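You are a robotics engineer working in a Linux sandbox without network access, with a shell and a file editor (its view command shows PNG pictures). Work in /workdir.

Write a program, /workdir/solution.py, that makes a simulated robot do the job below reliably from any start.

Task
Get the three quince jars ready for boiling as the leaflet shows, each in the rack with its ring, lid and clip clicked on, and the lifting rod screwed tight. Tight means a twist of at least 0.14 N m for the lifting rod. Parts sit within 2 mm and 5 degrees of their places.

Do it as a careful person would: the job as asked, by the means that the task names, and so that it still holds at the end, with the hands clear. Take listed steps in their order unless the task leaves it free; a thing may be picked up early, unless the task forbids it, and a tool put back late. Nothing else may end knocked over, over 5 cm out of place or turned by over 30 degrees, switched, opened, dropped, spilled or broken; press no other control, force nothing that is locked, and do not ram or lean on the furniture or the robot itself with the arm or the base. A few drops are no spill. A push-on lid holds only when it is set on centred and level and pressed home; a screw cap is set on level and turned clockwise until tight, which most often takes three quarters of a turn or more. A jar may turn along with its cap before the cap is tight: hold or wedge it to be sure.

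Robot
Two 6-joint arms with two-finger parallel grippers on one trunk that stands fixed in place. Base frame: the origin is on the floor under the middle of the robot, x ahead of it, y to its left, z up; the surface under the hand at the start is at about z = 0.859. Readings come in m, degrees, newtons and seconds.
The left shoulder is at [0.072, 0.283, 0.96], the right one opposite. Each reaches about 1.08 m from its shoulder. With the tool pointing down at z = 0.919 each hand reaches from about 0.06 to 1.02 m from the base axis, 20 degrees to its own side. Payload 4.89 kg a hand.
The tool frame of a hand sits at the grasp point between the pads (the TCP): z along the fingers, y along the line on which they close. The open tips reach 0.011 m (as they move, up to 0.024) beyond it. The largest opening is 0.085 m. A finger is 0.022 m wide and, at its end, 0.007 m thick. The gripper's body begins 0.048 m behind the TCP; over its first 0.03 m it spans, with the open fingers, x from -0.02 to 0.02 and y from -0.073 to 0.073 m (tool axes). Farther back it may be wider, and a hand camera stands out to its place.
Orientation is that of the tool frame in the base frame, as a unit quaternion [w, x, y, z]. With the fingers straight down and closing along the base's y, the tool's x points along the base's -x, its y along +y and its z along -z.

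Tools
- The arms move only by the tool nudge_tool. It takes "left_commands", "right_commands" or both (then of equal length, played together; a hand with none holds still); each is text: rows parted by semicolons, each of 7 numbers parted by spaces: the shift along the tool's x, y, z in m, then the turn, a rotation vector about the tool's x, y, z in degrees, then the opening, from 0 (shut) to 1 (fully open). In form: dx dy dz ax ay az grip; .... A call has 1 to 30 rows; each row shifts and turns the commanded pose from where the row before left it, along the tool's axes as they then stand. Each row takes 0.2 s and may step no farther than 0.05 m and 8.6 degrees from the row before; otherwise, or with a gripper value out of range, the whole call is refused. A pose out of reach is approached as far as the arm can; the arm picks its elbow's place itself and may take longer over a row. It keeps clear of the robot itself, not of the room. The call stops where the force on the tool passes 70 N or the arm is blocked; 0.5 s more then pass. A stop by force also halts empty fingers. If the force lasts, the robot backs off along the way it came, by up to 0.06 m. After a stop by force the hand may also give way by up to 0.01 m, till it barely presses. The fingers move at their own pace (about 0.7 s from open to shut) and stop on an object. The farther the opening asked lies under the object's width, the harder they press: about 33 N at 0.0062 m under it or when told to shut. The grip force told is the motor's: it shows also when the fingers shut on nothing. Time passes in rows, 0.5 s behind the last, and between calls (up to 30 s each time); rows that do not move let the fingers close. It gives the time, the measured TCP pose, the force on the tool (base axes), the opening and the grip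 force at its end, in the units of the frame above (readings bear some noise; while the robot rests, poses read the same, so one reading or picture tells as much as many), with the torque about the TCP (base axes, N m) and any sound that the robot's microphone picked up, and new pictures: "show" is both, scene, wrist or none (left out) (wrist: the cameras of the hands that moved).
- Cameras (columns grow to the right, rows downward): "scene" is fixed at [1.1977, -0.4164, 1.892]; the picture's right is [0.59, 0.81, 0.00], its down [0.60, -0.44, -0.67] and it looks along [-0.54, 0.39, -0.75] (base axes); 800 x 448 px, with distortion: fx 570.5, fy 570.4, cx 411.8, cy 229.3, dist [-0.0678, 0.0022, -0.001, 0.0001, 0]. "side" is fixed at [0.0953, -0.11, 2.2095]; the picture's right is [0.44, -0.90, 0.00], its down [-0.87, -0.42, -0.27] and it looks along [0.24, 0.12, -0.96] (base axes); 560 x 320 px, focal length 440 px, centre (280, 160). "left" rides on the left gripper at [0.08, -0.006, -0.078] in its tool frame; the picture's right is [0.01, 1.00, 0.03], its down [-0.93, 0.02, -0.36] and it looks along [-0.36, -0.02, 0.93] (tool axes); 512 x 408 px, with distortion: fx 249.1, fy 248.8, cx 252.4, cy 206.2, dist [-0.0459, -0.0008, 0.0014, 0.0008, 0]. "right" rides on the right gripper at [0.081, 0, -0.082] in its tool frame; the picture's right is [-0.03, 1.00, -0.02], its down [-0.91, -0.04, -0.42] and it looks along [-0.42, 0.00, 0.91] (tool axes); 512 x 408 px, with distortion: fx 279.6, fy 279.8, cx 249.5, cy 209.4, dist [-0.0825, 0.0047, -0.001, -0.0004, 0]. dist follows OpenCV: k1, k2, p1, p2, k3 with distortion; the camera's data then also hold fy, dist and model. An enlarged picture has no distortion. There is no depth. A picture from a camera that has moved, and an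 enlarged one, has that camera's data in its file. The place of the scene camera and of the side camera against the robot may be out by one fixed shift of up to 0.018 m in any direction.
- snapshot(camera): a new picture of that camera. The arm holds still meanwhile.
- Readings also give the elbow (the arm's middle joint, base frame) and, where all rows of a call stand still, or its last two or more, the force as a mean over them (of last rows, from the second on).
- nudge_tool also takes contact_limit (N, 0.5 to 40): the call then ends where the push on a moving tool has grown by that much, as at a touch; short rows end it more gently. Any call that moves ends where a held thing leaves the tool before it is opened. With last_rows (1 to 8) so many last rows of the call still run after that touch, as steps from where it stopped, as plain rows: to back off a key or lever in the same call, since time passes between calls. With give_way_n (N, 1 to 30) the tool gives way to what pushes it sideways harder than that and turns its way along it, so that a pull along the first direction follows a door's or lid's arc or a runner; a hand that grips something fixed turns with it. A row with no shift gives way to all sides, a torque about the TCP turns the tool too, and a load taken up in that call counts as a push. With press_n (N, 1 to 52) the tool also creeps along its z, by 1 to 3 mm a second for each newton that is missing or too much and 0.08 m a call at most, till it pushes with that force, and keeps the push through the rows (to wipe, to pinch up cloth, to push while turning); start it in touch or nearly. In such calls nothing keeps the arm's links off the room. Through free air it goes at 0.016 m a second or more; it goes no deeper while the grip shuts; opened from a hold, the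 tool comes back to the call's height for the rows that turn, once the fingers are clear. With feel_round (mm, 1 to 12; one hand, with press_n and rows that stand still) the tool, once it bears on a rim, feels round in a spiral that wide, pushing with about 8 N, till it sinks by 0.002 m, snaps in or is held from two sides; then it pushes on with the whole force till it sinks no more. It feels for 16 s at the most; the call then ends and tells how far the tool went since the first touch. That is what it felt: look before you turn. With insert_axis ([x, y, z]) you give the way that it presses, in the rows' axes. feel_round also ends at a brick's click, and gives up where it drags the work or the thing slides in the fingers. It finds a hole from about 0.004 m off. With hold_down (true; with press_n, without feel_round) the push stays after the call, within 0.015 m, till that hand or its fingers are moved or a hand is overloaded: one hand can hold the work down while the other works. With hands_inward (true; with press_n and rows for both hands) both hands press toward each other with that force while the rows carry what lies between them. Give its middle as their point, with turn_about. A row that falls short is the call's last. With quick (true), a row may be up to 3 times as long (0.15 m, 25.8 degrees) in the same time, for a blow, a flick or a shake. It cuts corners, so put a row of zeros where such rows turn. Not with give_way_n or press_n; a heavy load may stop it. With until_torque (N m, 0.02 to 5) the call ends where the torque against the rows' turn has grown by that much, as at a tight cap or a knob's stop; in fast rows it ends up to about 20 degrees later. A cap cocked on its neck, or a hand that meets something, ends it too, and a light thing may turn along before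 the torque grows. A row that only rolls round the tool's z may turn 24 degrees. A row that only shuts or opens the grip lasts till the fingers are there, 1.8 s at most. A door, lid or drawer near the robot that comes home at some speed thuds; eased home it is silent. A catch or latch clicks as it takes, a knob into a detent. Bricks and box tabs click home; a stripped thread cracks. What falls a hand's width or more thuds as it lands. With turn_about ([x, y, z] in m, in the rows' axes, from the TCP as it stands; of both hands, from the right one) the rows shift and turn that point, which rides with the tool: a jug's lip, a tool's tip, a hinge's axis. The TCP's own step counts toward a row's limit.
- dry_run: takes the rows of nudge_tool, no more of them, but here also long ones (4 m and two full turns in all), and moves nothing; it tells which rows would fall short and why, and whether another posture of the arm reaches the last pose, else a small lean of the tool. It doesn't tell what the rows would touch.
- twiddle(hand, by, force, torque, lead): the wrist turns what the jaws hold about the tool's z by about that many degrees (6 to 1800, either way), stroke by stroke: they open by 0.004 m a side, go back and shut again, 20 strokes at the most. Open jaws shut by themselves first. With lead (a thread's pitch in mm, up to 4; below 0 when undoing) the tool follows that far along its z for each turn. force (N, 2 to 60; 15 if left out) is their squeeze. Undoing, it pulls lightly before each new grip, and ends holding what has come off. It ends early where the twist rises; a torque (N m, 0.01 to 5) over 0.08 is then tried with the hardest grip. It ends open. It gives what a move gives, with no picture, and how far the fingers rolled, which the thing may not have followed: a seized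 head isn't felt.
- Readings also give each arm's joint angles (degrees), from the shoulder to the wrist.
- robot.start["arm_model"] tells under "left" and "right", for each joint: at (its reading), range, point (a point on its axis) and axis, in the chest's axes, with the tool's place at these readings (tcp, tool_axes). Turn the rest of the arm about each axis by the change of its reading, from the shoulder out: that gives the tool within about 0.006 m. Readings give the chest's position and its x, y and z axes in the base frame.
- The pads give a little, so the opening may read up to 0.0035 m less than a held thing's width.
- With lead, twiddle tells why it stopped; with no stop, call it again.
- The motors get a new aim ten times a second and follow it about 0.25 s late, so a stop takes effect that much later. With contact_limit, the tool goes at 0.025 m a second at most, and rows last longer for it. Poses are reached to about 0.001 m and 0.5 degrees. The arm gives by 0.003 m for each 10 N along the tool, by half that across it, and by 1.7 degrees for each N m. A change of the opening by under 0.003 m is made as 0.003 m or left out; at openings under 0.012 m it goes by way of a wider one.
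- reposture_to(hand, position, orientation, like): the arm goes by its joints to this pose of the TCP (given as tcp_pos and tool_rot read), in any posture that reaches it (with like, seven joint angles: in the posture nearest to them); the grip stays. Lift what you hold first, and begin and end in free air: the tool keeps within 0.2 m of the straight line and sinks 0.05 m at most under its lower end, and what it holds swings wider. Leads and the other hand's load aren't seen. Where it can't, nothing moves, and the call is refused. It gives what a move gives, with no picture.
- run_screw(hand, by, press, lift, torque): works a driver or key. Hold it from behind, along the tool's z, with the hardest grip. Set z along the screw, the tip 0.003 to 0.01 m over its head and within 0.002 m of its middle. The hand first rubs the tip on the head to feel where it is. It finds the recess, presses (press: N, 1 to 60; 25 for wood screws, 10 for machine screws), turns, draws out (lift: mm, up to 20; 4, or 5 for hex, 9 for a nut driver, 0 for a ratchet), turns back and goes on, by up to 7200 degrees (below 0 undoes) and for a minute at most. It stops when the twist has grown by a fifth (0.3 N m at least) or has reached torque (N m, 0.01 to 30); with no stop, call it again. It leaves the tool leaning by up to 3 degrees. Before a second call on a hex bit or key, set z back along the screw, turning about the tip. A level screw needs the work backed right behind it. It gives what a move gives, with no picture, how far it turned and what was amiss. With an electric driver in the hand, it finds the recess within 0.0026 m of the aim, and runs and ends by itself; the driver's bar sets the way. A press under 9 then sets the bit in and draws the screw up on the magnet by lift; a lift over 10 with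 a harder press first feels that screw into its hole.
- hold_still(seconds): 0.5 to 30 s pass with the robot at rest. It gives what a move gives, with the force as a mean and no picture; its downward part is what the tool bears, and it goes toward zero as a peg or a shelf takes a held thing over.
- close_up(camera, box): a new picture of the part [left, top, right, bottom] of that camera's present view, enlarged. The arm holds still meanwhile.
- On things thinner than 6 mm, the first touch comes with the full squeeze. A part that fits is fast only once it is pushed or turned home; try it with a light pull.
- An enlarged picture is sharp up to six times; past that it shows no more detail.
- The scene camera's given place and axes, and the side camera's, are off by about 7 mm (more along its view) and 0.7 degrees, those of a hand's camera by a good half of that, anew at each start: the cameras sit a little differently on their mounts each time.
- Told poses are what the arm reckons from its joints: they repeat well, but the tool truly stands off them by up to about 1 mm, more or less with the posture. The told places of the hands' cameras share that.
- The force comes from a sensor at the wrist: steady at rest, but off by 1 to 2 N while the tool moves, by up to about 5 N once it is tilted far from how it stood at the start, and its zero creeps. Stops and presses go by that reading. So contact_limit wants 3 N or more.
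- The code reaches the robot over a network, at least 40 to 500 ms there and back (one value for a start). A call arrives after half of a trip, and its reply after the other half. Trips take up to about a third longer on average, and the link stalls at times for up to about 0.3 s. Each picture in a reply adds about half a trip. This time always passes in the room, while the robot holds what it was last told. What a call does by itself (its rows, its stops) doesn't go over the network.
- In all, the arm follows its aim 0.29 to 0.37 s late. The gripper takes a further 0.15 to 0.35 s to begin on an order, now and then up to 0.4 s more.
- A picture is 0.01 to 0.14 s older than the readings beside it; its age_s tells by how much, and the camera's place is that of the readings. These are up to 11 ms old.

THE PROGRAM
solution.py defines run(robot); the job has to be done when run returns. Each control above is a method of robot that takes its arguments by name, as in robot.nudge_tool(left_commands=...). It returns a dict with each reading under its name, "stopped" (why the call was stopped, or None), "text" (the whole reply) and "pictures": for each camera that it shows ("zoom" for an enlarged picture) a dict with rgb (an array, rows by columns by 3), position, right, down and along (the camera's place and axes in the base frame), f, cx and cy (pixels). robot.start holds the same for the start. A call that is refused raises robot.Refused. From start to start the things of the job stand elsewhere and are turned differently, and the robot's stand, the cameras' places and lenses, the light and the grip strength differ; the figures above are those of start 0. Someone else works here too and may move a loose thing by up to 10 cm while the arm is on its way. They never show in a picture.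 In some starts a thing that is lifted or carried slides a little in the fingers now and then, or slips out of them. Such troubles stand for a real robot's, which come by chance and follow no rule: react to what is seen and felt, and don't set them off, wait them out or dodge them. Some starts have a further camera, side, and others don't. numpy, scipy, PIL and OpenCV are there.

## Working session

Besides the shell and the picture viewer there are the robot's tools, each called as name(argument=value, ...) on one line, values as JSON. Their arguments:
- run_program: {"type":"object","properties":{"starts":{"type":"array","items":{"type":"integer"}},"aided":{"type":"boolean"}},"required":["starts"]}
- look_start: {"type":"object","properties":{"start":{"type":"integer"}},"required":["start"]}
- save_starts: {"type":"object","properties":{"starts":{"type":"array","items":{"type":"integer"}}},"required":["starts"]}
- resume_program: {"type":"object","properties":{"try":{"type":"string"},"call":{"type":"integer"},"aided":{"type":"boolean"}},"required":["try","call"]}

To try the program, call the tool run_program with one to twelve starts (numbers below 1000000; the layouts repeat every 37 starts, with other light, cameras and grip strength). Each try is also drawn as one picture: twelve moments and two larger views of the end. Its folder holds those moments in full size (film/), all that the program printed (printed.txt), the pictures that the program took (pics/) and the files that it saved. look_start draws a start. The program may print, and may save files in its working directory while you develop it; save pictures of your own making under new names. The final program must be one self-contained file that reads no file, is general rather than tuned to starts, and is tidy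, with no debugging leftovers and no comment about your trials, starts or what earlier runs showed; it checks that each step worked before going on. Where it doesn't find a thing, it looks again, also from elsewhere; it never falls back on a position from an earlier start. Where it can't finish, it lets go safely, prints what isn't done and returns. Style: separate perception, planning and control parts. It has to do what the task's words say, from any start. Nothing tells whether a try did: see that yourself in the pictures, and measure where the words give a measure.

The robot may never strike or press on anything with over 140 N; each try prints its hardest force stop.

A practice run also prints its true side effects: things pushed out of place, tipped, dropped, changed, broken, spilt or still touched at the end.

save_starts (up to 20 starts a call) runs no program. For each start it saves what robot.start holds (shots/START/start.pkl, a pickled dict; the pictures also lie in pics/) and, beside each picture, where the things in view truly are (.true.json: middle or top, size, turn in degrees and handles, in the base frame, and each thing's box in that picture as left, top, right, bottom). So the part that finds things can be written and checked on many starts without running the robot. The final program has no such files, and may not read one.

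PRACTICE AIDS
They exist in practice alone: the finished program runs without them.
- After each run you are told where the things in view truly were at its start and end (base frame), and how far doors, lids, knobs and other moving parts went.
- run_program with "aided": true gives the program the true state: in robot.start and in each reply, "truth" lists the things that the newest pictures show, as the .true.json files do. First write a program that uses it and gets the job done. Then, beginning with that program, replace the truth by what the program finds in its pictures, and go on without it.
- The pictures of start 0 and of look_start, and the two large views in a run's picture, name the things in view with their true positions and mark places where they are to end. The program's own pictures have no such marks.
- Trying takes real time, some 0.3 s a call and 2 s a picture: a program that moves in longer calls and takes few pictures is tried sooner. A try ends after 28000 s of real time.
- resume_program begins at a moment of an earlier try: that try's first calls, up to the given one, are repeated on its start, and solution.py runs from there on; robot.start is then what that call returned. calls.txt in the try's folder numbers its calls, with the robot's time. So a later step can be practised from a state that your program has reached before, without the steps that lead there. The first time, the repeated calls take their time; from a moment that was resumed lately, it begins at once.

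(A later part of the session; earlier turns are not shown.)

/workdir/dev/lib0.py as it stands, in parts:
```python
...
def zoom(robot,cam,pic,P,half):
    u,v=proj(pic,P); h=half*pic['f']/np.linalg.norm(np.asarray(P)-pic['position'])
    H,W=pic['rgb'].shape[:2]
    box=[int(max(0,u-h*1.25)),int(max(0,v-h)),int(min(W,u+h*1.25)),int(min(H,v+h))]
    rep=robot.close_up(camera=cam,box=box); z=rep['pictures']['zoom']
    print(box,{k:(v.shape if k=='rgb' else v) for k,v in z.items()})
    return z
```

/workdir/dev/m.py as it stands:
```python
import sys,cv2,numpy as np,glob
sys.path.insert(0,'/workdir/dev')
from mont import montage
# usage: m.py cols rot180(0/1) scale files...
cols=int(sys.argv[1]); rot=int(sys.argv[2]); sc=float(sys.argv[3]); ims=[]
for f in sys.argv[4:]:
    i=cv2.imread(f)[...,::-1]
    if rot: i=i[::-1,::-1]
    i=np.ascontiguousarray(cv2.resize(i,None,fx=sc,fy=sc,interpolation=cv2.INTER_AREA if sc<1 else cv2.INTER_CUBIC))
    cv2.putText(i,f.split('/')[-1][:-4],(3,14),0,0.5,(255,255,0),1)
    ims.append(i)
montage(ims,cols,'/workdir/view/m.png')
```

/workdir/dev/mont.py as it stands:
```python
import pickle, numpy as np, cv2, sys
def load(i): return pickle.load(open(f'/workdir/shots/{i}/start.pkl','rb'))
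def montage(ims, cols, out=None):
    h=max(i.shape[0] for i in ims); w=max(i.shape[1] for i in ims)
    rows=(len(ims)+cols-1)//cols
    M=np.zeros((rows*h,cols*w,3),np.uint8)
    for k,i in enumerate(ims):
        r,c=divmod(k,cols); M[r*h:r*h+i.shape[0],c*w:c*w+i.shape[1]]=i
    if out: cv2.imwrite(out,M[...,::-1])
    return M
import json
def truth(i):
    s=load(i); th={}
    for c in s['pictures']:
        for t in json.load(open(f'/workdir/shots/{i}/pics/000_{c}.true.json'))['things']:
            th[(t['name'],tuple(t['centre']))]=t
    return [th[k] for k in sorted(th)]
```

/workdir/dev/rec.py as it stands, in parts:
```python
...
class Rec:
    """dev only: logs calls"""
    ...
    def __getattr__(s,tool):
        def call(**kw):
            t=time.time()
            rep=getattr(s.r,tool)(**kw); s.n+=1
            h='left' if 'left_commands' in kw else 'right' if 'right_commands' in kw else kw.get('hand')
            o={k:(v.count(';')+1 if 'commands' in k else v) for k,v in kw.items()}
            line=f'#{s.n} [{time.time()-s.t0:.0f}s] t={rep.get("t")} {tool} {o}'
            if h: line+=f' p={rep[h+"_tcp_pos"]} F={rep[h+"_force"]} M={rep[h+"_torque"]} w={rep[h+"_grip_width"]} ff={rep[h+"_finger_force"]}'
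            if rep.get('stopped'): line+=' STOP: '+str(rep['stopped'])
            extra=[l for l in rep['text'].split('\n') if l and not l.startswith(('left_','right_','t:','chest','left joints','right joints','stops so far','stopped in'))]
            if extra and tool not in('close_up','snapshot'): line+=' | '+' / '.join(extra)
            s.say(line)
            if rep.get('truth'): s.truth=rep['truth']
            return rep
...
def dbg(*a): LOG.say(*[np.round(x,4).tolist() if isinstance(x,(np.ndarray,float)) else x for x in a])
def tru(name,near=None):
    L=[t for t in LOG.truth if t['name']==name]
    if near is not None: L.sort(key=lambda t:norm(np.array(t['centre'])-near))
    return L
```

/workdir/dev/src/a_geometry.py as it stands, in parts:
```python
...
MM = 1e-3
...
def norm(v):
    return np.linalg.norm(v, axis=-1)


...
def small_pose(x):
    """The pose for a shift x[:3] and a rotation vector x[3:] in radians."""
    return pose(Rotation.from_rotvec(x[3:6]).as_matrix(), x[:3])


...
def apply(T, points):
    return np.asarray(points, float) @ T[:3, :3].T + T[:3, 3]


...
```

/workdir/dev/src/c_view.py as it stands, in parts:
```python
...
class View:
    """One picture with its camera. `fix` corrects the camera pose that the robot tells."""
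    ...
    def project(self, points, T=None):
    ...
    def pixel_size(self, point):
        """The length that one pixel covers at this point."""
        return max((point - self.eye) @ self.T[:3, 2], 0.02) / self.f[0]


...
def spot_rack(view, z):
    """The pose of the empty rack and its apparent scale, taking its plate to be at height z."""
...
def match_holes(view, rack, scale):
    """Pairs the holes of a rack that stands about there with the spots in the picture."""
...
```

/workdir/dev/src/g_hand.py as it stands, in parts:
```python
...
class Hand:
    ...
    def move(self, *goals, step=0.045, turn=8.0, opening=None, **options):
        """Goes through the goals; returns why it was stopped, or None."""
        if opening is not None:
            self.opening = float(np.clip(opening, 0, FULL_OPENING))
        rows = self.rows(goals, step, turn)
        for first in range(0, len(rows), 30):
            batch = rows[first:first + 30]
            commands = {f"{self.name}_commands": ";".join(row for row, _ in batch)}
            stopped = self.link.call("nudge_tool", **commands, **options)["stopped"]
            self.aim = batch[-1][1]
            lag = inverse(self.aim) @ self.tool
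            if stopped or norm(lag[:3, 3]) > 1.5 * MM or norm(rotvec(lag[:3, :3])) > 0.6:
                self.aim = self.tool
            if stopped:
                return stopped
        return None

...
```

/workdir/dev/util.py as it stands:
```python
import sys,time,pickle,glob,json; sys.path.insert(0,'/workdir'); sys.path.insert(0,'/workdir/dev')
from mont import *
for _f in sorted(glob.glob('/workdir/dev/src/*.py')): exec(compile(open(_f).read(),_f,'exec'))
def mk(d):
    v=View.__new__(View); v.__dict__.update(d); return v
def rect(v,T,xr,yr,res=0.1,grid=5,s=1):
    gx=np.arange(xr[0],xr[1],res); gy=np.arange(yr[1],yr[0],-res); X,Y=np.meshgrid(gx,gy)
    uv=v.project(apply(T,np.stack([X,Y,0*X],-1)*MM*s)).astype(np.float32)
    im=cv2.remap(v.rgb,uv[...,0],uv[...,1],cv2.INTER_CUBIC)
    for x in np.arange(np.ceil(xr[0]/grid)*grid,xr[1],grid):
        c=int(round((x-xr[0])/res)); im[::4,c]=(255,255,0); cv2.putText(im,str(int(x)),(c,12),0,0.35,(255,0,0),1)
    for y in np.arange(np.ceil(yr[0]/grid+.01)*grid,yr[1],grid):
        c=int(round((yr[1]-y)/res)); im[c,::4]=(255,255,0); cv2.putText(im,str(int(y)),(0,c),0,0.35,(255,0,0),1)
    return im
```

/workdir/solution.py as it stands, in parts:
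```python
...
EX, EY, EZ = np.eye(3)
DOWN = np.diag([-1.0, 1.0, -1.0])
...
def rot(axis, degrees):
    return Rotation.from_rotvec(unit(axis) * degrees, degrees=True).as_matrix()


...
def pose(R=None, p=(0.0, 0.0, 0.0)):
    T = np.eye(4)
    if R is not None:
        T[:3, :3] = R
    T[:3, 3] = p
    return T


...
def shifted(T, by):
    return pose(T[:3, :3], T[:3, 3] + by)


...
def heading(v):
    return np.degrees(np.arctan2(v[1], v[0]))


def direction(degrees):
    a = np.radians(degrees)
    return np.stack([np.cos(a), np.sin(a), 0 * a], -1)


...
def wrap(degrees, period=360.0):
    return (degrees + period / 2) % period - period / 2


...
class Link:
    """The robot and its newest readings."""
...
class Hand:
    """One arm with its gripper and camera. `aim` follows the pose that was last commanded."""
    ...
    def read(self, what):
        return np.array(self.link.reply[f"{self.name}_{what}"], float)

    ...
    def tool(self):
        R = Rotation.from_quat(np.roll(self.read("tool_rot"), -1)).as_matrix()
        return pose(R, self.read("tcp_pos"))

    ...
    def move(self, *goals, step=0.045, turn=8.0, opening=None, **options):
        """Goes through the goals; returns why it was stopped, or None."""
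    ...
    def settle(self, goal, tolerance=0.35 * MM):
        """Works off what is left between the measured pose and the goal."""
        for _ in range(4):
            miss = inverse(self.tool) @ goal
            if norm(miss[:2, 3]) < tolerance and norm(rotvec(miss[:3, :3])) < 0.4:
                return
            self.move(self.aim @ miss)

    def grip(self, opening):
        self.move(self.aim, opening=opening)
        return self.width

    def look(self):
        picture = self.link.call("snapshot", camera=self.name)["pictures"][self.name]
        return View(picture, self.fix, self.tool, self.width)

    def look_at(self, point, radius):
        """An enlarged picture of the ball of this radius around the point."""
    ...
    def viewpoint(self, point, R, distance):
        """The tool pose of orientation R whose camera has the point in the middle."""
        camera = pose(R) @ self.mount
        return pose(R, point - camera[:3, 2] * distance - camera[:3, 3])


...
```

```bash
cd /workdir; D=$(ls -dt runs/*|head -1); echo $D; grep -E "STOP|\||^[^#]" $D/log.txt | sed "s/'size.*'yaw'//; s/nudge_tool//; s/_commands//" | cut -c1-220;  python3 dev/m.py 4 1 0.6 $D/pics/*zoom.png
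```

```text
runs/007_start29
across6 shut [0.556, -0.182, 0.891] -15.0 0 tcp [0.5506, -0.1806, 0.907] 0.0475 0.6
 up [0.556, -0.182, 0.891] -15.0 0 tcp [0.5508, -0.1805, 0.9272] 0.0472 0.0
 later [0.556, -0.182, 0.891] -15.0 0 tcp [0.5508, -0.1805, 0.9272] 0.0472 0.0
 shaken [0.556, -0.182, 0.891] -15.0 0 tcp [0.5505, -0.18, 0.927] 0.0472 0.1
#21 [22s] t=161.9  {'right': 7, 'contact_limit': 4} p=[0.5505, -0.1802, 0.9139] F=[-0.6, -0.4, 1.0] M=[0.01, -0.08, 0.04] w=0.0472 ff=0.1 STOP: stopped in row 7 (right hand): the force on the tool changed by as much as w
across10 shut [0.556, -0.182, 0.891] -15.0 0 tcp [0.5506, -0.1807, 0.9075] 0.0439 0.8
 up [0.555, -0.181, 0.891] -13.0 0 tcp [0.5503, -0.1807, 0.9269] 0.0432 0.0
 later [0.555, -0.181, 0.891] -13.0 0 tcp [0.5503, -0.1807, 0.9269] 0.0432 0.0
 shaken [0.555, -0.181, 0.891] -13.0 0 tcp [0.55, -0.1809, 0.927] 0.0432 0.1
#41 [47s] t=187.2  {'right': 7, 'contact_limit': 4} p=[0.5502, -0.1804, 0.9147] F=[-0.3, 0.0, 0.7] M=[0.03, -0.06, 0.03] w=0.0432 ff=0.2 STOP: stopped in row 7 (right hand): the force on the tool changed by as much as wa
across2 shut [0.555, -0.181, 0.891] -13.0 0 tcp [0.5497, -0.1791, 0.9053] 0.0515 0.8
 up [0.555, -0.181, 0.891] -13.0 0 tcp [0.5493, -0.1794, 0.9254] 0.0512 0.1
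 later [0.555, -0.181, 0.891] -13.0 0 tcp [0.5493, -0.1794, 0.9254] 0.0512 0.1
 shaken [0.555, -0.181, 0.891] -13.0 0 tcp [0.5497, -0.1798, 0.9256] 0.0512 0.0
#61 [73s] t=212.6  {'right': 7, 'contact_limit': 4} p=[0.5498, -0.1796, 0.9129] F=[-0.2, -0.5, 1.0] M=[0.04, -0.06, 0.03] w=0.0512 ff=0.0 STOP: stopped in row 7 (right hand): the force on the tool changed by as much as w
tab shut [0.542, -0.27, 0.891] -10.0 0 tcp [0.5752, -0.2752, 0.9142] 0.0112 32.9
 up [0.542, -0.27, 0.911] -10.0 0 tcp [0.5754, -0.2755, 0.9346] 0.0112 32.7
 later [0.542, -0.27, 0.911] -10.0 0 tcp [0.5754, -0.2755, 0.9346] 0.0112 32.7
 shaken [0.542, -0.27, 0.911] -10.0 0 tcp [0.5754, -0.2755, 0.9342] 0.0112 32.6
wall shut [0.527, -0.348, 0.894] 175.0 13 tcp [0.5365, -0.3277, 0.9147] 0.0 26.3
 up [0.527, -0.348, 0.891] 175.0 0 tcp [0.5361, -0.3276, 0.9349] 0.0 26.2
 later [0.527, -0.348, 0.891] 175.0 0 tcp [0.5361, -0.3276, 0.9349] 0.0 26.2
 shaken [0.527, -0.348, 0.891] 175.0 0 tcp [0.5358, -0.3285, 0.9343] 0.0 25.5
```

View /workdir/view/m.png

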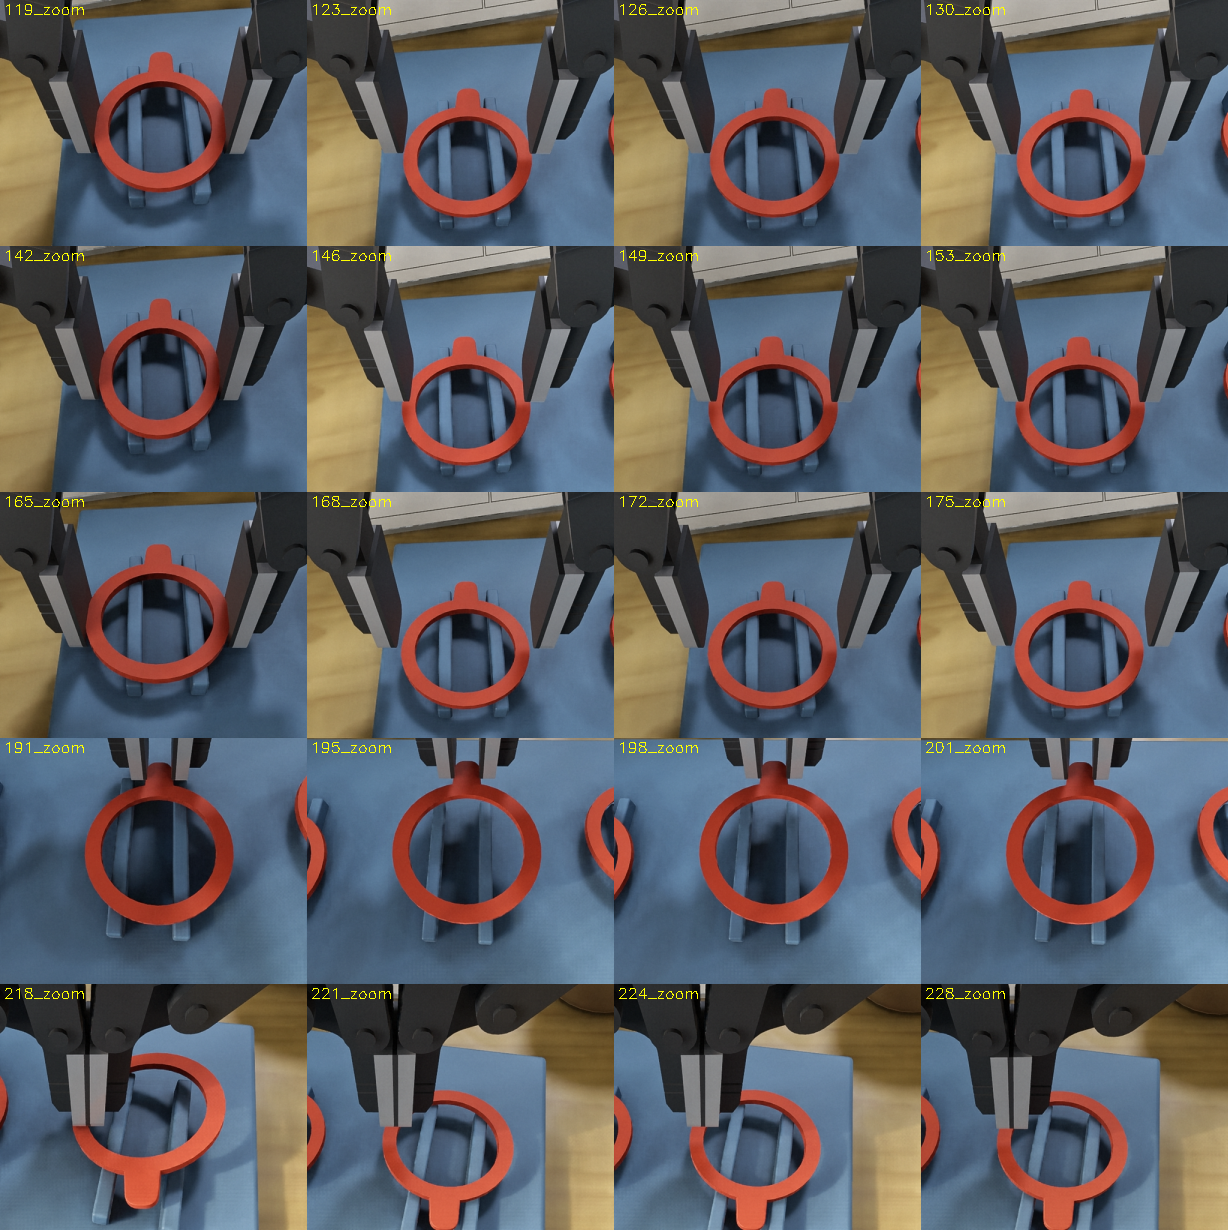

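```bash
cd /workdir
cat >> dev/util.py <<'E'
def pic(f):
    p=json.load(open(f[:-4]+'.json')); p['rgb']=cv2.imread(f)[...,::-1]; return p
E
cat > dev/t2.py <<'E'
from util import *
F=sorted(glob.glob('/workdir/runs/006_start29/pics/*zoom.png'))
sets=[[View(pic(f)) for f in F[:6]],[View(pic(f)) for f in F[6:12]]]
for run in ('004_start15','004_start22'):
  log=pickle.load(open(f'/workdir/runs/{run}/log.pkl','rb'))
  for hand in ('left','right'): sets.append([View(list(r['pictures'].values())[0]) for h,r in log if h==hand][:11])
for V,s in zip(sets,(.989,.989,.948,.948,1,1)):
    S=[(v,*match_holes(v,*spot_rack(v,.877))) for v in V]; rack=spot_rack(V[0],.877)[0]
    f0=[v.f.copy() for v in V]; c0=[v.centre.copy() for v in V]
    for free in (0,1):
        def misses(x):
            T=rack@small_pose(x[6:12])
            for v,f in zip(V,f0): v.f=f*(1+x[13]*free)
            return [(v.project(apply(T,h*x[12]),v.told@small_pose(x[:6]))-d)*v.pixel_size(rack[:3,3])/MM for v,h,d in S]
        x=least_squares(lambda x:np.r_[np.concatenate(misses(x)).ravel(),x[13]],np.r_[np.zeros(12),1,0],loss='soft_l1',f_scale=.3,x_scale='jac').x
        print(s,'fix',np.round(x[:3]*1000,1),np.round(np.degrees(x[3:6]),2),'z',round(x[8]+.877,4),'s',round(x[12],4),'f',round(x[13],4),[ (len(m),round(float(np.median(norm(m))),2)) for m in misses(x)])
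E
python3 dev/t2.py
```

```text
Traceback (most recent call last):
  File "/workdir/dev/t2.py", line 8, in <module>
    S=[(v,*match_holes(v,*spot_rack(v,.877))) for v in V]; rack=spot_rack(V[0],.877)[0]
           ~~~~~~~~~~~^^^^^^^^^^^^^^^^^^^^^^
TypeError: Value after * must be an iterable, not NoneType
```

```bash
cd /workdir; sed -i 's/^    S=\[(v,\*match_holes(v,\*spot_rack(v,.877))) for v in V\]; rack=spot_rack(V\[0\],.877)\[0\]/    sp=[spot_rack(v,.877) for v in V]; print([q is not None for q in sp]); S=[(v,*match_holes(v,*q)) for v,q in zip(V,sp) if q]; rack=[q for q in sp if q][0][0]/' dev/t2.py; python3 dev/t2.py;  python3 dev/m.py 6 0 0.5 $(ls runs/006_start29/pics/*zoom.png | head -12)
```

```text
[False, True, True, True, True, True]
0.989 fix [ 4.4 -2.3  3.1] [-0.2  -0.3   0.28] z 0.8777 s 0.9707 f 0.0 [(117, 0.19), (119, 0.25), (115, 0.16), (102, 0.22), (117, 0.12)]
0.989 fix [ 4.4 -2.4  2.9] [-0.21 -0.3   0.29] z 0.8777 s 0.9679 f 0.0038 [(117, 0.19), (119, 0.24), (115, 0.16), (102, 0.22), (117, 0.12)]
[False, True, True, True, True, True]
0.989 fix [-0.9  6.5  4.9] [ 0.08 -0.51 -0.22] z 0.878 s 0.9965 f 0.0 [(117, 0.17), (122, 0.21), (115, 0.12), (108, 0.11), (117, 0.15)]
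0.989 fix [-0.9  6.5  4.8] [ 0.07 -0.51 -0.22] z 0.878 s 0.9955 f 0.0013 [(117, 0.17), (122, 0.21), (115, 0.12), (108, 0.11), (117, 0.15)]
[True, True, True, True, True, True, True, True, True, True, True]
0.948 fix [-3.8  1.9  0.4] [ 0.45 -0.12 -0.28] z 0.8757 s 0.9456 f 0.0 [(120, 0.18), (118, 0.11), (124, 0.28), (106, 0.33), (111, 0.18), (117, 0.2), (115, 0.31), (110, 0.13), (119, 0.24), (117, 0.32), (121, 0.12)]
0.948 fix [-3.8  2.   0.4] [ 0.44 -0.12 -0.28] z 0.8757 s 0.9471 f -0.0016 [(120, 0.18), (118, 0.11), (124, 0.28), (106, 0.32), (111, 0.18), (117, 0.21), (115, 0.31), (110, 0.12), (119, 0.24), (117, 0.31), (121, 0.12)]
[True, True, True, True, True, True, True, True, True, True, True]
0.948 fix [-0.9  2.  -2. ] [0.09 0.   0.21] z 0.8758 s 0.9523 f 0.0 [(121, 0.1), (120, 0.1), (125, 0.21), (107, 0.24), (110, 0.16), (114, 0.16), (118, 0.23), (111, 0.14), (118, 0.09), (116, 0.11), (120, 0.25)]
0.948 fix [-0.9  2.  -2. ] [ 0.09 -0.    0.21] z 0.8758 s 0.9545 f -0.0023 [(121, 0.1), (120, 0.09), (125, 0.21), (107, 0.24), (110, 0.17), (114, 0.17), (118, 0.23), (111, 0.14), (118, 0.09), (116, 0.11), (120, 0.25)]
[True, True, True, True, True, True, True, True, True, True, True]
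1 fix [ 1.6  1.  -4.6] [-0.06  0.44 -0.26] z 0.8756 s 1.0011 f 0.0 [(122, 0.14), (118, 0.07), (127, 0.12), (107, 0.32), (115, 0.21), (117, 0.17), (118, 0.08), (117, 0.09), (120, 0.07), (117, 0.09), (121, 0.24)]
1 fix [ 1.6  1.  -4.6] [-0.06  0.44 -0.26] z 0.8756 s 1.0009 f 0.0002 [(122, 0.14), (118, 0.07), (127, 0.12), (107, 0.32), (115, 0.21), (117, 0.17), (118, 0.08), (117, 0.09), (120, 0.07), (117, 0.09), (121, 0.24)]
[True, True, True, True, True, True, True, True, True, True, True]
1 fix [0.8 1.  1. ] [-0.33  0.1  -0.13] z 0.8757 s 1.0022 f 0.0 [(121, 0.22), (120, 0.16), (128, 0.14), (107, 0.14), (116, 0.25), (119, 0.2), (121, 0.27), (118, 0.11), (120, 0.1), (118, 0.15), (121, 0.13)]
1 fix [0.8 1.  1. ] [-0.33  0.1  -0.13] z 0.8757 s 1.0002 f 0.002 [(121, 0.22), (120, 0.16), (128, 0.14), (107, 0.14), (116, 0.25), (119, 0.2), (121, 0.28), (118, 0.1), (120, 0.1), (118, 0.14), (121, 0.13)]
```

View /workdir/view/m.png

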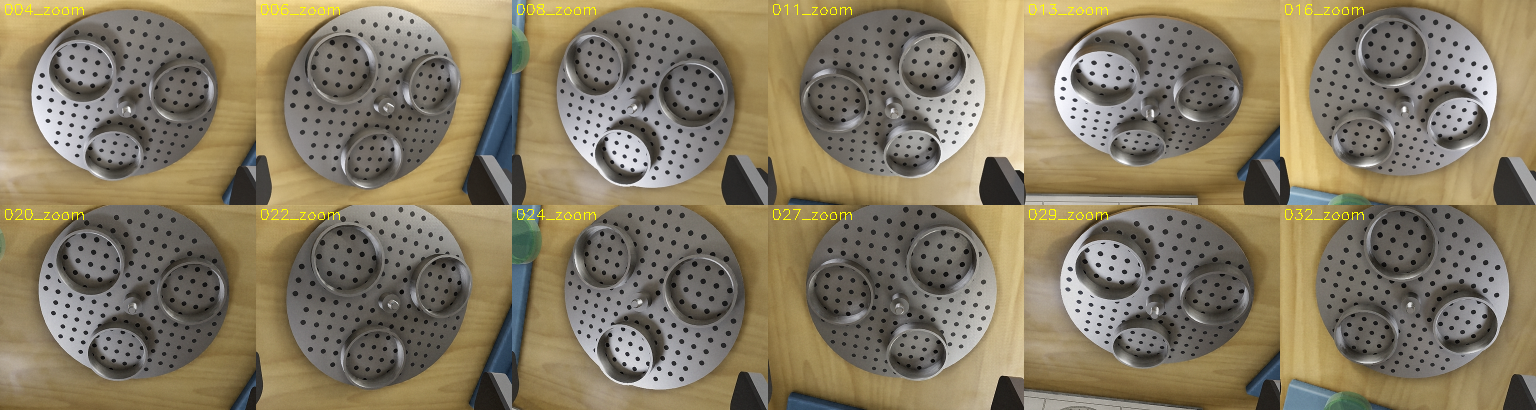

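```bash
cd /workdir; cat > dev/exp4.py <<'E'
def tipz(w): return 0.011+np.sqrt(.05749**2-(w/2-.0055)**2)-.044
def run(robot):
    robot=Rec(robot); link=Link(robot); L=Hand(link,'left'); R=Hand(link,'right'); s=.989
    P=lambda t:np.array(t['centre']); z0=.877; zs=z0+.17
    J=[np.array([*q,z0]) for q in ((0.5418,0.0038),(0.4712,0.0688),(0.4523,-0.0253))]
    def fresh(H,name,p):
        H.look(); return tru(name,p)[0]
    def over(H,p,yaw,z=zs):
        y0=heading(-H.aim[:3,0])
        H.move(pose(H.aim[:3,:3],[*H.aim[:2,3],z]),pose(rot(EZ,(y0+yaw)/2)@DOWN,[*(p[:2]+H.aim[:2,3])/2,z]),pose(rot(EZ,yaw)@DOWN,[*p[:2],z]))
    def put(H,p,yaw,limit=4):
        over(H,p,yaw); g=pose(rot(EZ,yaw)@DOWN,p); H.move(shifted(g,EZ*.018)); H.settle(shifted(g,EZ*.018)); H.look()
        H.move(shifted(H.aim,-EZ*.020),step=.002,contact_limit=limit); dbg('  z err',(H.tool[:3,3]-p)*1000)
    for k,p in enumerate(([0.556,-0.182,0.891],[0.542,-0.27,0.891],[0.53,-0.35,0.891])):
        p=np.array(p); over(R,p,0); j=fresh(R,'rubber ring',p); d=direction(j['yaw']); yaw=wrap(j['yaw'],180); sg=np.sign(d@direction(yaw))
        g=pose(rot(EZ,yaw)@DOWN,P(j)+d*.034+EZ*(-1.2*MM+tipz(.011))); R.grip(.02); R.move(shifted(g,EZ*.015)); R.settle(shifted(g,EZ*.015)); R.move(shifted(R.aim,-EZ*.015),step=.003,contact_limit=4); R.grip(0)
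        put(R,J[k]+EX*sg*.040+EZ*(64*MM*s-1.2*MM+tipz(.011)),0); R.grip(.02); R.move(shifted(R.aim,EZ*.05)); R.look_at(J[k]+EZ*.06,.05); dbg(fresh(R,'rubber ring',J[k]+EZ*.06))
    for k,p in enumerate(([0.442,-0.129,0.888],[0.35,-0.257,0.888],[0.413,-0.362,0.888])):
        p=np.array(p); over(R,p,0); R.grip(.054*s+.01)
        g=pose(DOWN,p+EZ*(-4*MM+tipz(.054*s))); R.move(shifted(g,EZ*.02)); R.settle(shifted(g,EZ*.02)); R.move(shifted(R.aim,-EZ*.02),contact_limit=5)
        R.grip(0); put(R,J[k]+EZ*(72.5*MM*s-4*MM+tipz(.054*s)),0); R.grip(.054*s+.01); R.move(shifted(R.aim,EZ*.05)); R.look_at(J[k]+EZ*.06,.05); dbg(fresh(R,'glass lid',J[k]+EZ*.06))
    over(R,np.array([.45,-.3,0]),0)
    R.move(R.viewpoint(J[0]+EZ*.06,rot(EZ,80)@rot(EY,-45)@DOWN,.3))
    p=np.array([0.512,0.221,0.903]); over(L,p,74); L.grip(.026)
    g=pose(rot(EZ,74)@DOWN,p+EZ*(.020-.009+tipz(.012))); L.move(shifted(g,EZ*.02)); L.settle(shifted(g,EZ*.02)); L.move(shifted(L.aim,-EZ*.02),contact_limit=5); L.grip(0); L.move(shifted(L.aim,EZ*.05),step=.01); L.look(); L.look_at(p+EZ*.05,.04); dbg(fresh(L,'spring clip',p+EZ*.05),L.tool[:3,3])
    q=J[0]+EZ*((80+12)*MM*s-.009+tipz(.012)); over(L,q,0); g=pose(DOWN,q); L.move(shifted(g,EZ*.034)); L.settle(shifted(g,EZ*.034)); dbg('PRESS')
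    for i in range(24):
        L.move(shifted(L.aim,-EZ*.002),step=.001); t=fresh(L,'spring clip',q); dbg(i,(L.tool[:3,3]-q)*1000,L.read('force'),t['centre'],t['size'],t['tilt'])
        if i%4==3: R.look_at(J[0]+EZ*.08,.05)
        if L.read('force')[2]>45: break
    L.move(shifted(L.aim,EZ*.008)); L.grip(.03); L.move(shifted(L.aim,EZ*.06)); dbg(fresh(L,'spring clip',q),tru('glass lid',q)[0]); R.look_at(J[0]+EZ*.07,.04); L.look_at(J[0]+EZ*.07,.05)
E
cat dev/src/{a_,b_,c_,g_}*.py dev/rec.py dev/exp4.py > solution.py
```

```text
(no output)
```

resume_program(try="006_start29", call=87, aided=true)

```text
start 29: the program ran to its end; ended at 364 s after 183 calls; force stops 0; side effects: none; picture: runs/008_start29/film.png
truly, at the start (base frame, m): bottling rack middle [0.489, 0.015, 0.884], turned -102.0 degrees; bottling jar middle [0.382, 0.333, 0.917], turned -135.0 degrees; rubber ring middle [0.556, -0.182, 0.891], turned -15.0 degrees; glass lid middle [0.442, -0.129, 0.888], turned -173.0 degrees; bottling jar middle [0.631, 0.404, 0.917], turned -143.0 degrees; rubber ring middle [0.542, -0.27, 0.891], turned -10.0 degrees; glass lid middle [0.35, -0.257, 0.888], turned 76.0 degrees; bottling jar middle [0.597, 0.253, 0.917], turned 58.0 degrees; rubber ring middle [0.53, -0.35, 0.891], turned -180.0 degrees; glass lid middle [0.413, -0.362, 0.888], turned -69.0 degrees; spring clip middle [0.584, 0.342, 0.887], turned -46.0 degrees; spring clip middle [0.415, 0.233, 0.887], turned 13.0 degrees; spring clip middle [0.512, 0.221, 0.903], turned 74.0 degrees; lifting rod middle [0.503, 0.405, 0.893], turned 14.0 degrees; bottling rack left board middle [0.518, 0.303, 0.89], turned -106.0 degrees; hazelnut cup middle [0.659, -0.467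, 0.907], turned -122.0 degrees
truly, at the end (base frame, m): bottling rack middle [0.489, 0.015, 0.884], turned -102.0 degrees; bottling jar middle [0.542, 0.004, 0.913], turned -135.0 degrees; rubber ring middle [0.552, -0.178, 0.891], turned -26.0 degrees; glass lid middle [0.543, 0.004, 0.948], turned -173.0 degrees; bottling jar middle [0.452, -0.025, 0.913], turned -143.0 degrees; rubber ring middle [0.54, -0.267, 0.891], turned -11.0 degrees; glass lid middle [0.471, 0.069, 0.948], turned 76.0 degrees; bottling jar middle [0.471, 0.069, 0.913], turned 59.0 degrees; rubber ring middle [0.532, -0.356, 0.891], turned 175.0 degrees; glass lid middle [0.453, -0.026, 0.948], turned -68.0 degrees; spring clip middle [0.584, 0.342, 0.887], turned -46.0 degrees; spring clip middle [0.415, 0.233, 0.887], turned 13.0 degrees; spring clip middle [0.542, 0.004, 0.95], turned 0.0 degrees; lifting rod middle [0.503, 0.405, 0.893], turned 14.0 degrees; bottling rack right board middle [0.482, -0.256, 0.879], turned -101.0 degrees; bottling rack leaflet middle [0.759, -0.122, 1.002], turned -92.0 degrees
```

```bash
cd /workdir; D=$(ls -dt runs/*|head -1); echo $D; grep -E "STOP|\||^[^#]" $D/log.txt | sed "s/'size[^y]*'yaw'//g; s/nudge_tool//; s/_commands//" | cut -c1-200;  python3 dev/m.py 5 1 0.65 $D/pics/*zoom.png
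```

```text
runs/008_start29
  z err [0.3, -0.3, -2.086]
{'name': 'rubber ring', 'centre': [0.552, -0.178, 0.891], : -26.0, 'tilt': 0, 'foot_top_z': [0.89, 0.892]}
  z err [-0.2, 0.3, -1.186]
{'name': 'rubber ring', 'centre': [0.552, -0.178, 0.891], : -26.0, 'tilt': 0, 'foot_top_z': [0.89, 0.892]}
#43 [55s] t=197.1  {'right': 11} p=[0.4963, -0.3496, 1.0028] F=[-0.4, -0.7, -0.5] M=[0.08, -0.06, 0.02] w=0.0 ff=27.2 STOP: stopped in row 3 (right hand): the held thing left the tool; the commanded p
  z err [0.0, 0.0, -1.186]
{'name': 'rubber ring', 'centre': [0.552, -0.178, 0.891], : -26.0, 'tilt': 0, 'foot_top_z': [0.89, 0.892]}
  z err [-0.1, 0.1, -0.6397]
{'name': 'glass lid', 'centre': [0.542, 0.004, 0.948], : -173.0, 'tilt': 0, 'foot_top_z': [0.941, 0.955]}
  z err [-0.3, 0.0, -0.4397]
{'name': 'glass lid', 'centre': [0.471, 0.069, 0.948], : 76.0, 'tilt': 0, 'foot_top_z': [0.941, 0.955]}
  z err [-0.1, -0.5, -0.8397]
{'name': 'glass lid', 'centre': [0.453, -0.026, 0.948], : -68.0, 'tilt': 0, 'foot_top_z': [0.941, 0.955]}
{'name': 'spring clip', 'centre': [0.512, 0.221, 0.953], : 74.0, 'tilt': 0, 'foot_top_z': [0.933, 0.973]} [0.5117, 0.2212, 0.9884]
PRESS
0 [-0.2, 0.1, 32.0242] [-0.5, -0.6, 0.9] [0.542, 0.004, 0.98] [0.062, 0.012, 0.04] 0
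1 [-0.4, -0.2, 30.1242] [0.0, 0.2, 0.2] [0.542, 0.004, 0.978] [0.062, 0.012, 0.04] 0
2 [-0.1, 0.0, 28.0242] [0.2, 0.8, 1.5] [0.542, 0.004, 0.976] [0.062, 0.012, 0.04] 0
3 [-0.3, -0.1, 26.2242] [0.0, 0.6, 1.1] [0.542, 0.004, 0.974] [0.062, 0.012, 0.04] 0
4 [-0.2, 0.2, 24.1242] [0.5, 0.5, 1.1] [0.542, 0.004, 0.972] [0.062, 0.012, 0.04] 0
5 [-0.3, -0.1, 21.9242] [0.4, 0.3, 1.1] [0.542, 0.004, 0.97] [0.062, 0.012, 0.04] 0
6 [-0.3, 0.0, 19.8242] [0.1, -0.7, 1.0] [0.542, 0.004, 0.968] [0.062, 0.012, 0.04] 0
7 [-0.4, -0.2, 18.1242] [0.5, -0.6, 0.7] [0.542, 0.004, 0.966] [0.062, 0.012, 0.04] 0
8 [-0.3, 0.0, 15.3242] [0.6, -0.1, 0.9] [0.542, 0.004, 0.963] [0.062, 0.012, 0.04] 0
9 [-0.3, -0.1, 13.5242] [0.8, -0.1, 0.9] [0.542, 0.004, 0.961] [0.062, 0.012, 0.04] 0
10 [-0.6, 0.1, 11.3242] [0.2, -0.3, 1.0] [0.542, 0.004, 0.959] [0.062, 0.012, 0.04] 0
11 [-0.5, 0.1, 9.4242] [-0.2, 0.0, 0.7] [0.542, 0.004, 0.957] [0.062, 0.012, 0.04] 0
12 [-0.6, -0.1, 7.3242] [-0.3, 0.3, 0.3] [0.542, 0.004, 0.955] [0.062, 0.012, 0.04] 0
13 [-0.5, -0.4, 5.1242] [-0.2, 0.2, 0.7] [0.542, 0.004, 0.953] [0.062, 0.012, 0.04] 0
14 [-0.2, 0.1, 3.2242] [0.1, 0.7, 0.9] [0.542, 0.004, 0.951] [0.062, 0.012, 0.04] 0
15 [-0.1, 0.0, 3.1242] [-0.2, 1.0, 4.8] [0.542, 0.004, 0.951] [0.062, 0.012, 0.04] 0
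16 [0.2, -0.2, 3.0242] [-0.4, 1.1, 9.6] [0.542, 0.004, 0.951] [0.062, 0.012, 0.04] 0
17 [0.1, 0.0, 3.0242] [0.3, 0.0, 13.1] [0.542, 0.004, 0.951] [0.062, 0.012, 0.04] 0
18 [0.0, -0.1, 2.9242] [-0.3, 0.7, 17.5] [0.542, 0.004, 0.951] [0.062, 0.012, 0.04] 0
19 [0.2, 0.0, 2.7242] [-0.2, 0.8, 21.2] [0.542, 0.004, 0.95] [0.062, 0.012, 0.04] 0
#169 [218s] t=352.1  {'left': 3} p=[0.5416, 0.0034, 0.9853] F=[0.6, 2.6, 22.4] M=[-0.05, 0.15, 0.02] w=0.0119 ff=32.6 | heard: snap
20 [-0.2, -0.4, 1.8242] [0.6, 2.6, 22.4] [0.542, 0.004, 0.95] [0.062, 0.012, 0.04] 0
21 [-0.2, -0.4, 1.8242] [0.7, 2.9, 26.7] [0.542, 0.004, 0.95] [0.062, 0.012, 0.04] 0
22 [-0.1, -0.5, 1.6242] [-0.8, 3.6, 33.1] [0.542, 0.004, 0.949] [0.062, 0.012, 0.04] 0
23 [0.2, -0.6, 1.5242] [-2.1, 2.6, 34.7] [0.542, 0.004, 0.949] [0.062, 0.012, 0.04] 0
{'name': 'spring clip', 'centre': [0.542, 0.004, 0.95], : 0.0, 'tilt': 0, 'foot_top_z': [0.93, 0.97]} {'name': 'glass lid', 'centre': [0.543, 0.004, 0.948], : -173.0, 'tilt': 0, 'foot_top_z': [0.941, 
```

View /workdir/view/m.png

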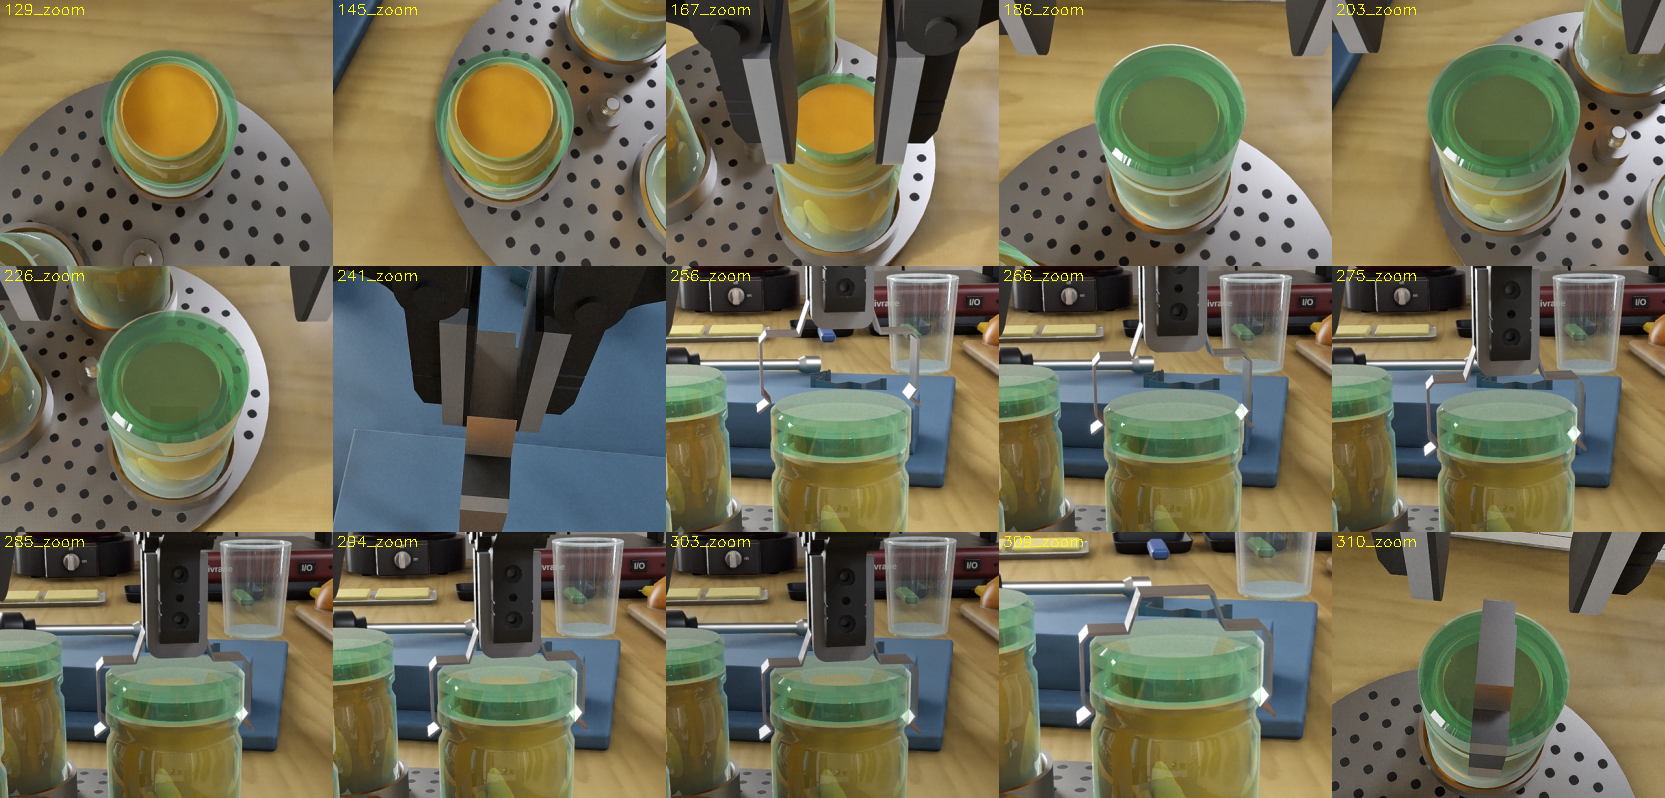

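```bash
cd /workdir; grep -E "^#([4-9]|2[2-6]|39|4[0-3]) " runs/008_start29/log.txt | grep nudge | sed "s/nudge_tool//; s/_commands//" | cut -c1-170; echo; grep -B9 -A3 "^tab shut" runs/007_start29/log.txt | grep nudge| sed "s/nudge_tool//; s/_commands//" | cut -c1-170
```

```text
#4 [4s] t=140.1  {'right': 3} p=[0.5557, -0.1821, 1.0475] F=[-0.4, -0.1, 0.7] M=[-0.01, -0.05, 0.04] w=0.0851 ff=0.2
#6 [6s] t=142.3  {'right': 1} p=[0.5557, -0.1821, 1.0475] F=[-0.3, -0.2, 0.4] M=[0.01, -0.03, 0.04] w=0.0201 ff=0.0
#7 [7s] t=143.8  {'right': 3} p=[0.5891, -0.1909, 0.9292] F=[0.1, -0.2, 0.4] M=[0.03, 0.01, 0.05] w=0.0201 ff=0.1
#8 [8s] t=145.8  {'right': 6, 'contact_limit': 4} p=[0.5895, -0.1906, 0.9148] F=[-0.2, -0.1, 0.4] M=[0.02, -0.01, 0.03] w=0.0201 ff=0.1
#9 [10s] t=147.3  {'right': 1} p=[0.5895, -0.1906, 0.9149] F=[-0.3, -0.3, 0.6] M=[0.04, -0.02, 0.01] w=0.0 ff=25.9
#22 [26s] t=164.9  {'right': 3} p=[0.5754, -0.2759, 0.9297] F=[-0.5, -0.5, 0.0] M=[0.04, -0.08, 0.04] w=0.0201 ff=0.1
#23 [28s] t=166.9  {'right': 6, 'contact_limit': 4} p=[0.5755, -0.2761, 0.9152] F=[-0.4, -0.4, -0.1] M=[0.04, -0.05, 0.05] w=0.0201 ff=0.1
#24 [31s] t=168.6  {'right': 1} p=[0.5755, -0.2761, 0.9153] F=[-0.4, -0.5, 0.2] M=[0.05, -0.08, 0.05] w=0.0 ff=26.1
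#25 [34s] t=172.6  {'right': 11} p=[0.5116, 0.0685, 1.0473] F=[-0.2, -0.5, -0.1] M=[0.05, -0.03, 0.0] w=0.0 ff=26.7
#26 [36s] t=174.7  {'right': 2} p=[0.511, 0.069, 0.9817] F=[-0.6, -0.1, 0.1] M=[0.0, -0.09, 0.05] w=0.0 ff=26.4
#39 [48s] t=190.9  {'right': 1} p=[0.4961, -0.3508, 0.9293] F=[-0.2, -0.1, -0.1] M=[-0.01, -0.01, 0.03] w=0.0201 ff=0.1
#40 [49s] t=192.0  {'right': 1} p=[0.4954, -0.3499, 0.9293] F=[-0.1, 0.0, 0.5] M=[-0.01, 0.01, 0.03] w=0.0201 ff=0.2
#41 [50s] t=194.0  {'right': 6, 'contact_limit': 4} p=[0.4961, -0.3494, 0.9147] F=[-0.1, -0.2, 0.7] M=[0.01, 0.01, 0.01] w=0.0201 ff=0.0
#42 [53s] t=195.9  {'right': 1} p=[0.4957, -0.3492, 0.9162] F=[-1.9, 0.3, 5.3] M=[0.0, -0.05, 0.04] w=0.0 ff=22.3
#43 [55s] t=197.1  {'right': 11} p=[0.4963, -0.3496, 1.0028] F=[-0.4, -0.7, -0.5] M=[0.08, -0.06, 0.02] w=0.0 ff=27.2 STOP: stopped in row 3 (right hand): the held thing 

#67 [79s] t=220.1  {'right': 2} p=[0.5752, -0.2761, 0.9289] F=[-0.7, -0.4, -0.1] M=[0.03, -0.07, 0.04] w=0.0195 ff=0.2
#68 [80s] t=221.2  {'right': 1} p=[0.575, -0.276, 0.9293] F=[-0.1, -0.5, -0.1] M=[0.06, -0.02, 0.04] w=0.0195 ff=0.0
#69 [81s] t=222.3  {'right': 1} p=[0.575, -0.276, 0.9293] F=[-0.4, -0.3, 0.0] M=[0.05, -0.06, 0.04] w=0.0195 ff=0.0
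#70 [81s] t=223.3  {'right': 1} p=[0.5763, -0.2761, 0.9294] F=[-0.6, 0.2, -0.1] M=[-0.05, -0.07, 0.04] w=0.0195 ff=0.0
#71 [82s] t=224.4  {'right': 1} p=[0.5756, -0.2751, 0.9295] F=[-0.6, -0.3, 0.1] M=[0.04, -0.08, 0.04] w=0.0195 ff=0.0
#72 [84s] t=226.5  {'right': 6, 'contact_limit': 4} p=[0.5752, -0.2753, 0.9142] F=[-0.3, -0.4, 0.3] M=[0.04, -0.04, 0.05] w=0.0195 ff=0.0
#73 [86s] t=228.1  {'right': 1} p=[0.5752, -0.2752, 0.9142] F=[-0.5, -0.3, 0.0] M=[0.01, -0.06, 0.05] w=0.0112 ff=32.9
#76 [90s] t=230.7  {'right': 5} p=[0.5754, -0.2755, 0.9346] F=[-0.3, -0.5, -0.3] M=[0.05, -0.03, 0.02] w=0.0112 ff=32.7
```

```bash
cd /workdir
python3 - <<'E'
s=open('/workdir/dev/exp4.py').read()
s=s.replace("R.move(shifted(R.aim,-EZ*.015),step=.003,contact_limit=4); R.grip(0)","R.move(shifted(R.aim,-EZ*.012)); R.move(shifted(R.aim,-EZ*.008),step=.0006,contact_limit=3); dbg(j); R.grip(0)")
s=s[:s.index("    over(R,np.array([.45,-.3,0]),0)")]
s+='''    over(R,np.array([.45,-.3,0]),0)
    p=np.array([0.503,0.405,0.893]); over(L,p,0,1.1); dbg(fresh(L,'lifting rod',p)); L.look_at(p,.09)
    R.move(pose(rot(EY,-30)@DOWN,[.45,-.2,1.15])); R.look(); dbg(tru('bottling rack leaflet'))
'''
open('/workdir/dev/exp5.py','w').write(s)
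E
cat dev/src/{a_,b_,c_,g_}*.py dev/rec.py dev/exp5.py > solution.py
```

```text
(no output)
```

resume_program(try="006_start29", call=87, aided=true)

```text
start 29: the program ran to its end; ended at 314 s after 127 calls; force stops 0; side effects: none; picture: runs/009_start29/film.png
truly, at the start (base frame, m): bottling rack middle [0.489, 0.015, 0.884], turned -102.0 degrees; bottling jar middle [0.382, 0.333, 0.917], turned -135.0 degrees; rubber ring middle [0.556, -0.182, 0.891], turned -15.0 degrees; glass lid middle [0.442, -0.129, 0.888], turned -173.0 degrees; bottling jar middle [0.631, 0.404, 0.917], turned -143.0 degrees; rubber ring middle [0.542, -0.27, 0.891], turned -10.0 degrees; glass lid middle [0.35, -0.257, 0.888], turned 76.0 degrees; bottling jar middle [0.597, 0.253, 0.917], turned 58.0 degrees; rubber ring middle [0.53, -0.35, 0.891], turned -180.0 degrees; glass lid middle [0.413, -0.362, 0.888], turned -69.0 degrees; spring clip middle [0.584, 0.342, 0.887], turned -46.0 degrees; spring clip middle [0.415, 0.233, 0.887], turned 13.0 degrees; spring clip middle [0.512, 0.221, 0.903], turned 74.0 degrees; lifting rod middle [0.503, 0.405, 0.893], turned 14.0 degrees; bottling rack left board middle [0.518, 0.303, 0.89], turned -106.0 degrees; hazelnut cup middle [0.659, -0.467, 0.907], turned -122.0 degrees
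truly, at the end (base frame, m): bottling rack middle [0.489, 0.015, 0.884], turned -102.0 degrees; bottling jar middle [0.543, 0.004, 0.913], turned -135.0 degrees; rubber ring middle [0.549, 0.003, 0.942], turned 1.0 degrees; glass lid middle [0.543, 0.004, 0.95], turned -172.0 degrees; bottling jar middle [0.452, -0.025, 0.913], turned -143.0 degrees; rubber ring middle [0.477, 0.069, 0.942], turned 0.0 degrees; glass lid middle [0.405, -0.278, 0.888], turned 77.0 degrees; bottling jar middle [0.471, 0.069, 0.913], turned 59.0 degrees; rubber ring middle [0.447, -0.025, 0.942], turned 180.0 degrees; glass lid middle [0.453, -0.025, 0.95], turned -67.0 degrees; spring clip middle [0.584, 0.342, 0.887], turned -46.0 degrees; spring clip middle [0.415, 0.233, 0.887], turned 13.0 degrees; spring clip middle [0.512, 0.221, 0.903], turned 74.0 degrees; lifting rod middle [0.503, 0.405, 0.893], turned 14.0 degrees; bottling rack left board middle [0.518, 0.303, 0.89], turned -106.0 degrees; juice glass middle [0.68, 0.476, 0.915], turned 88.0 degrees
```

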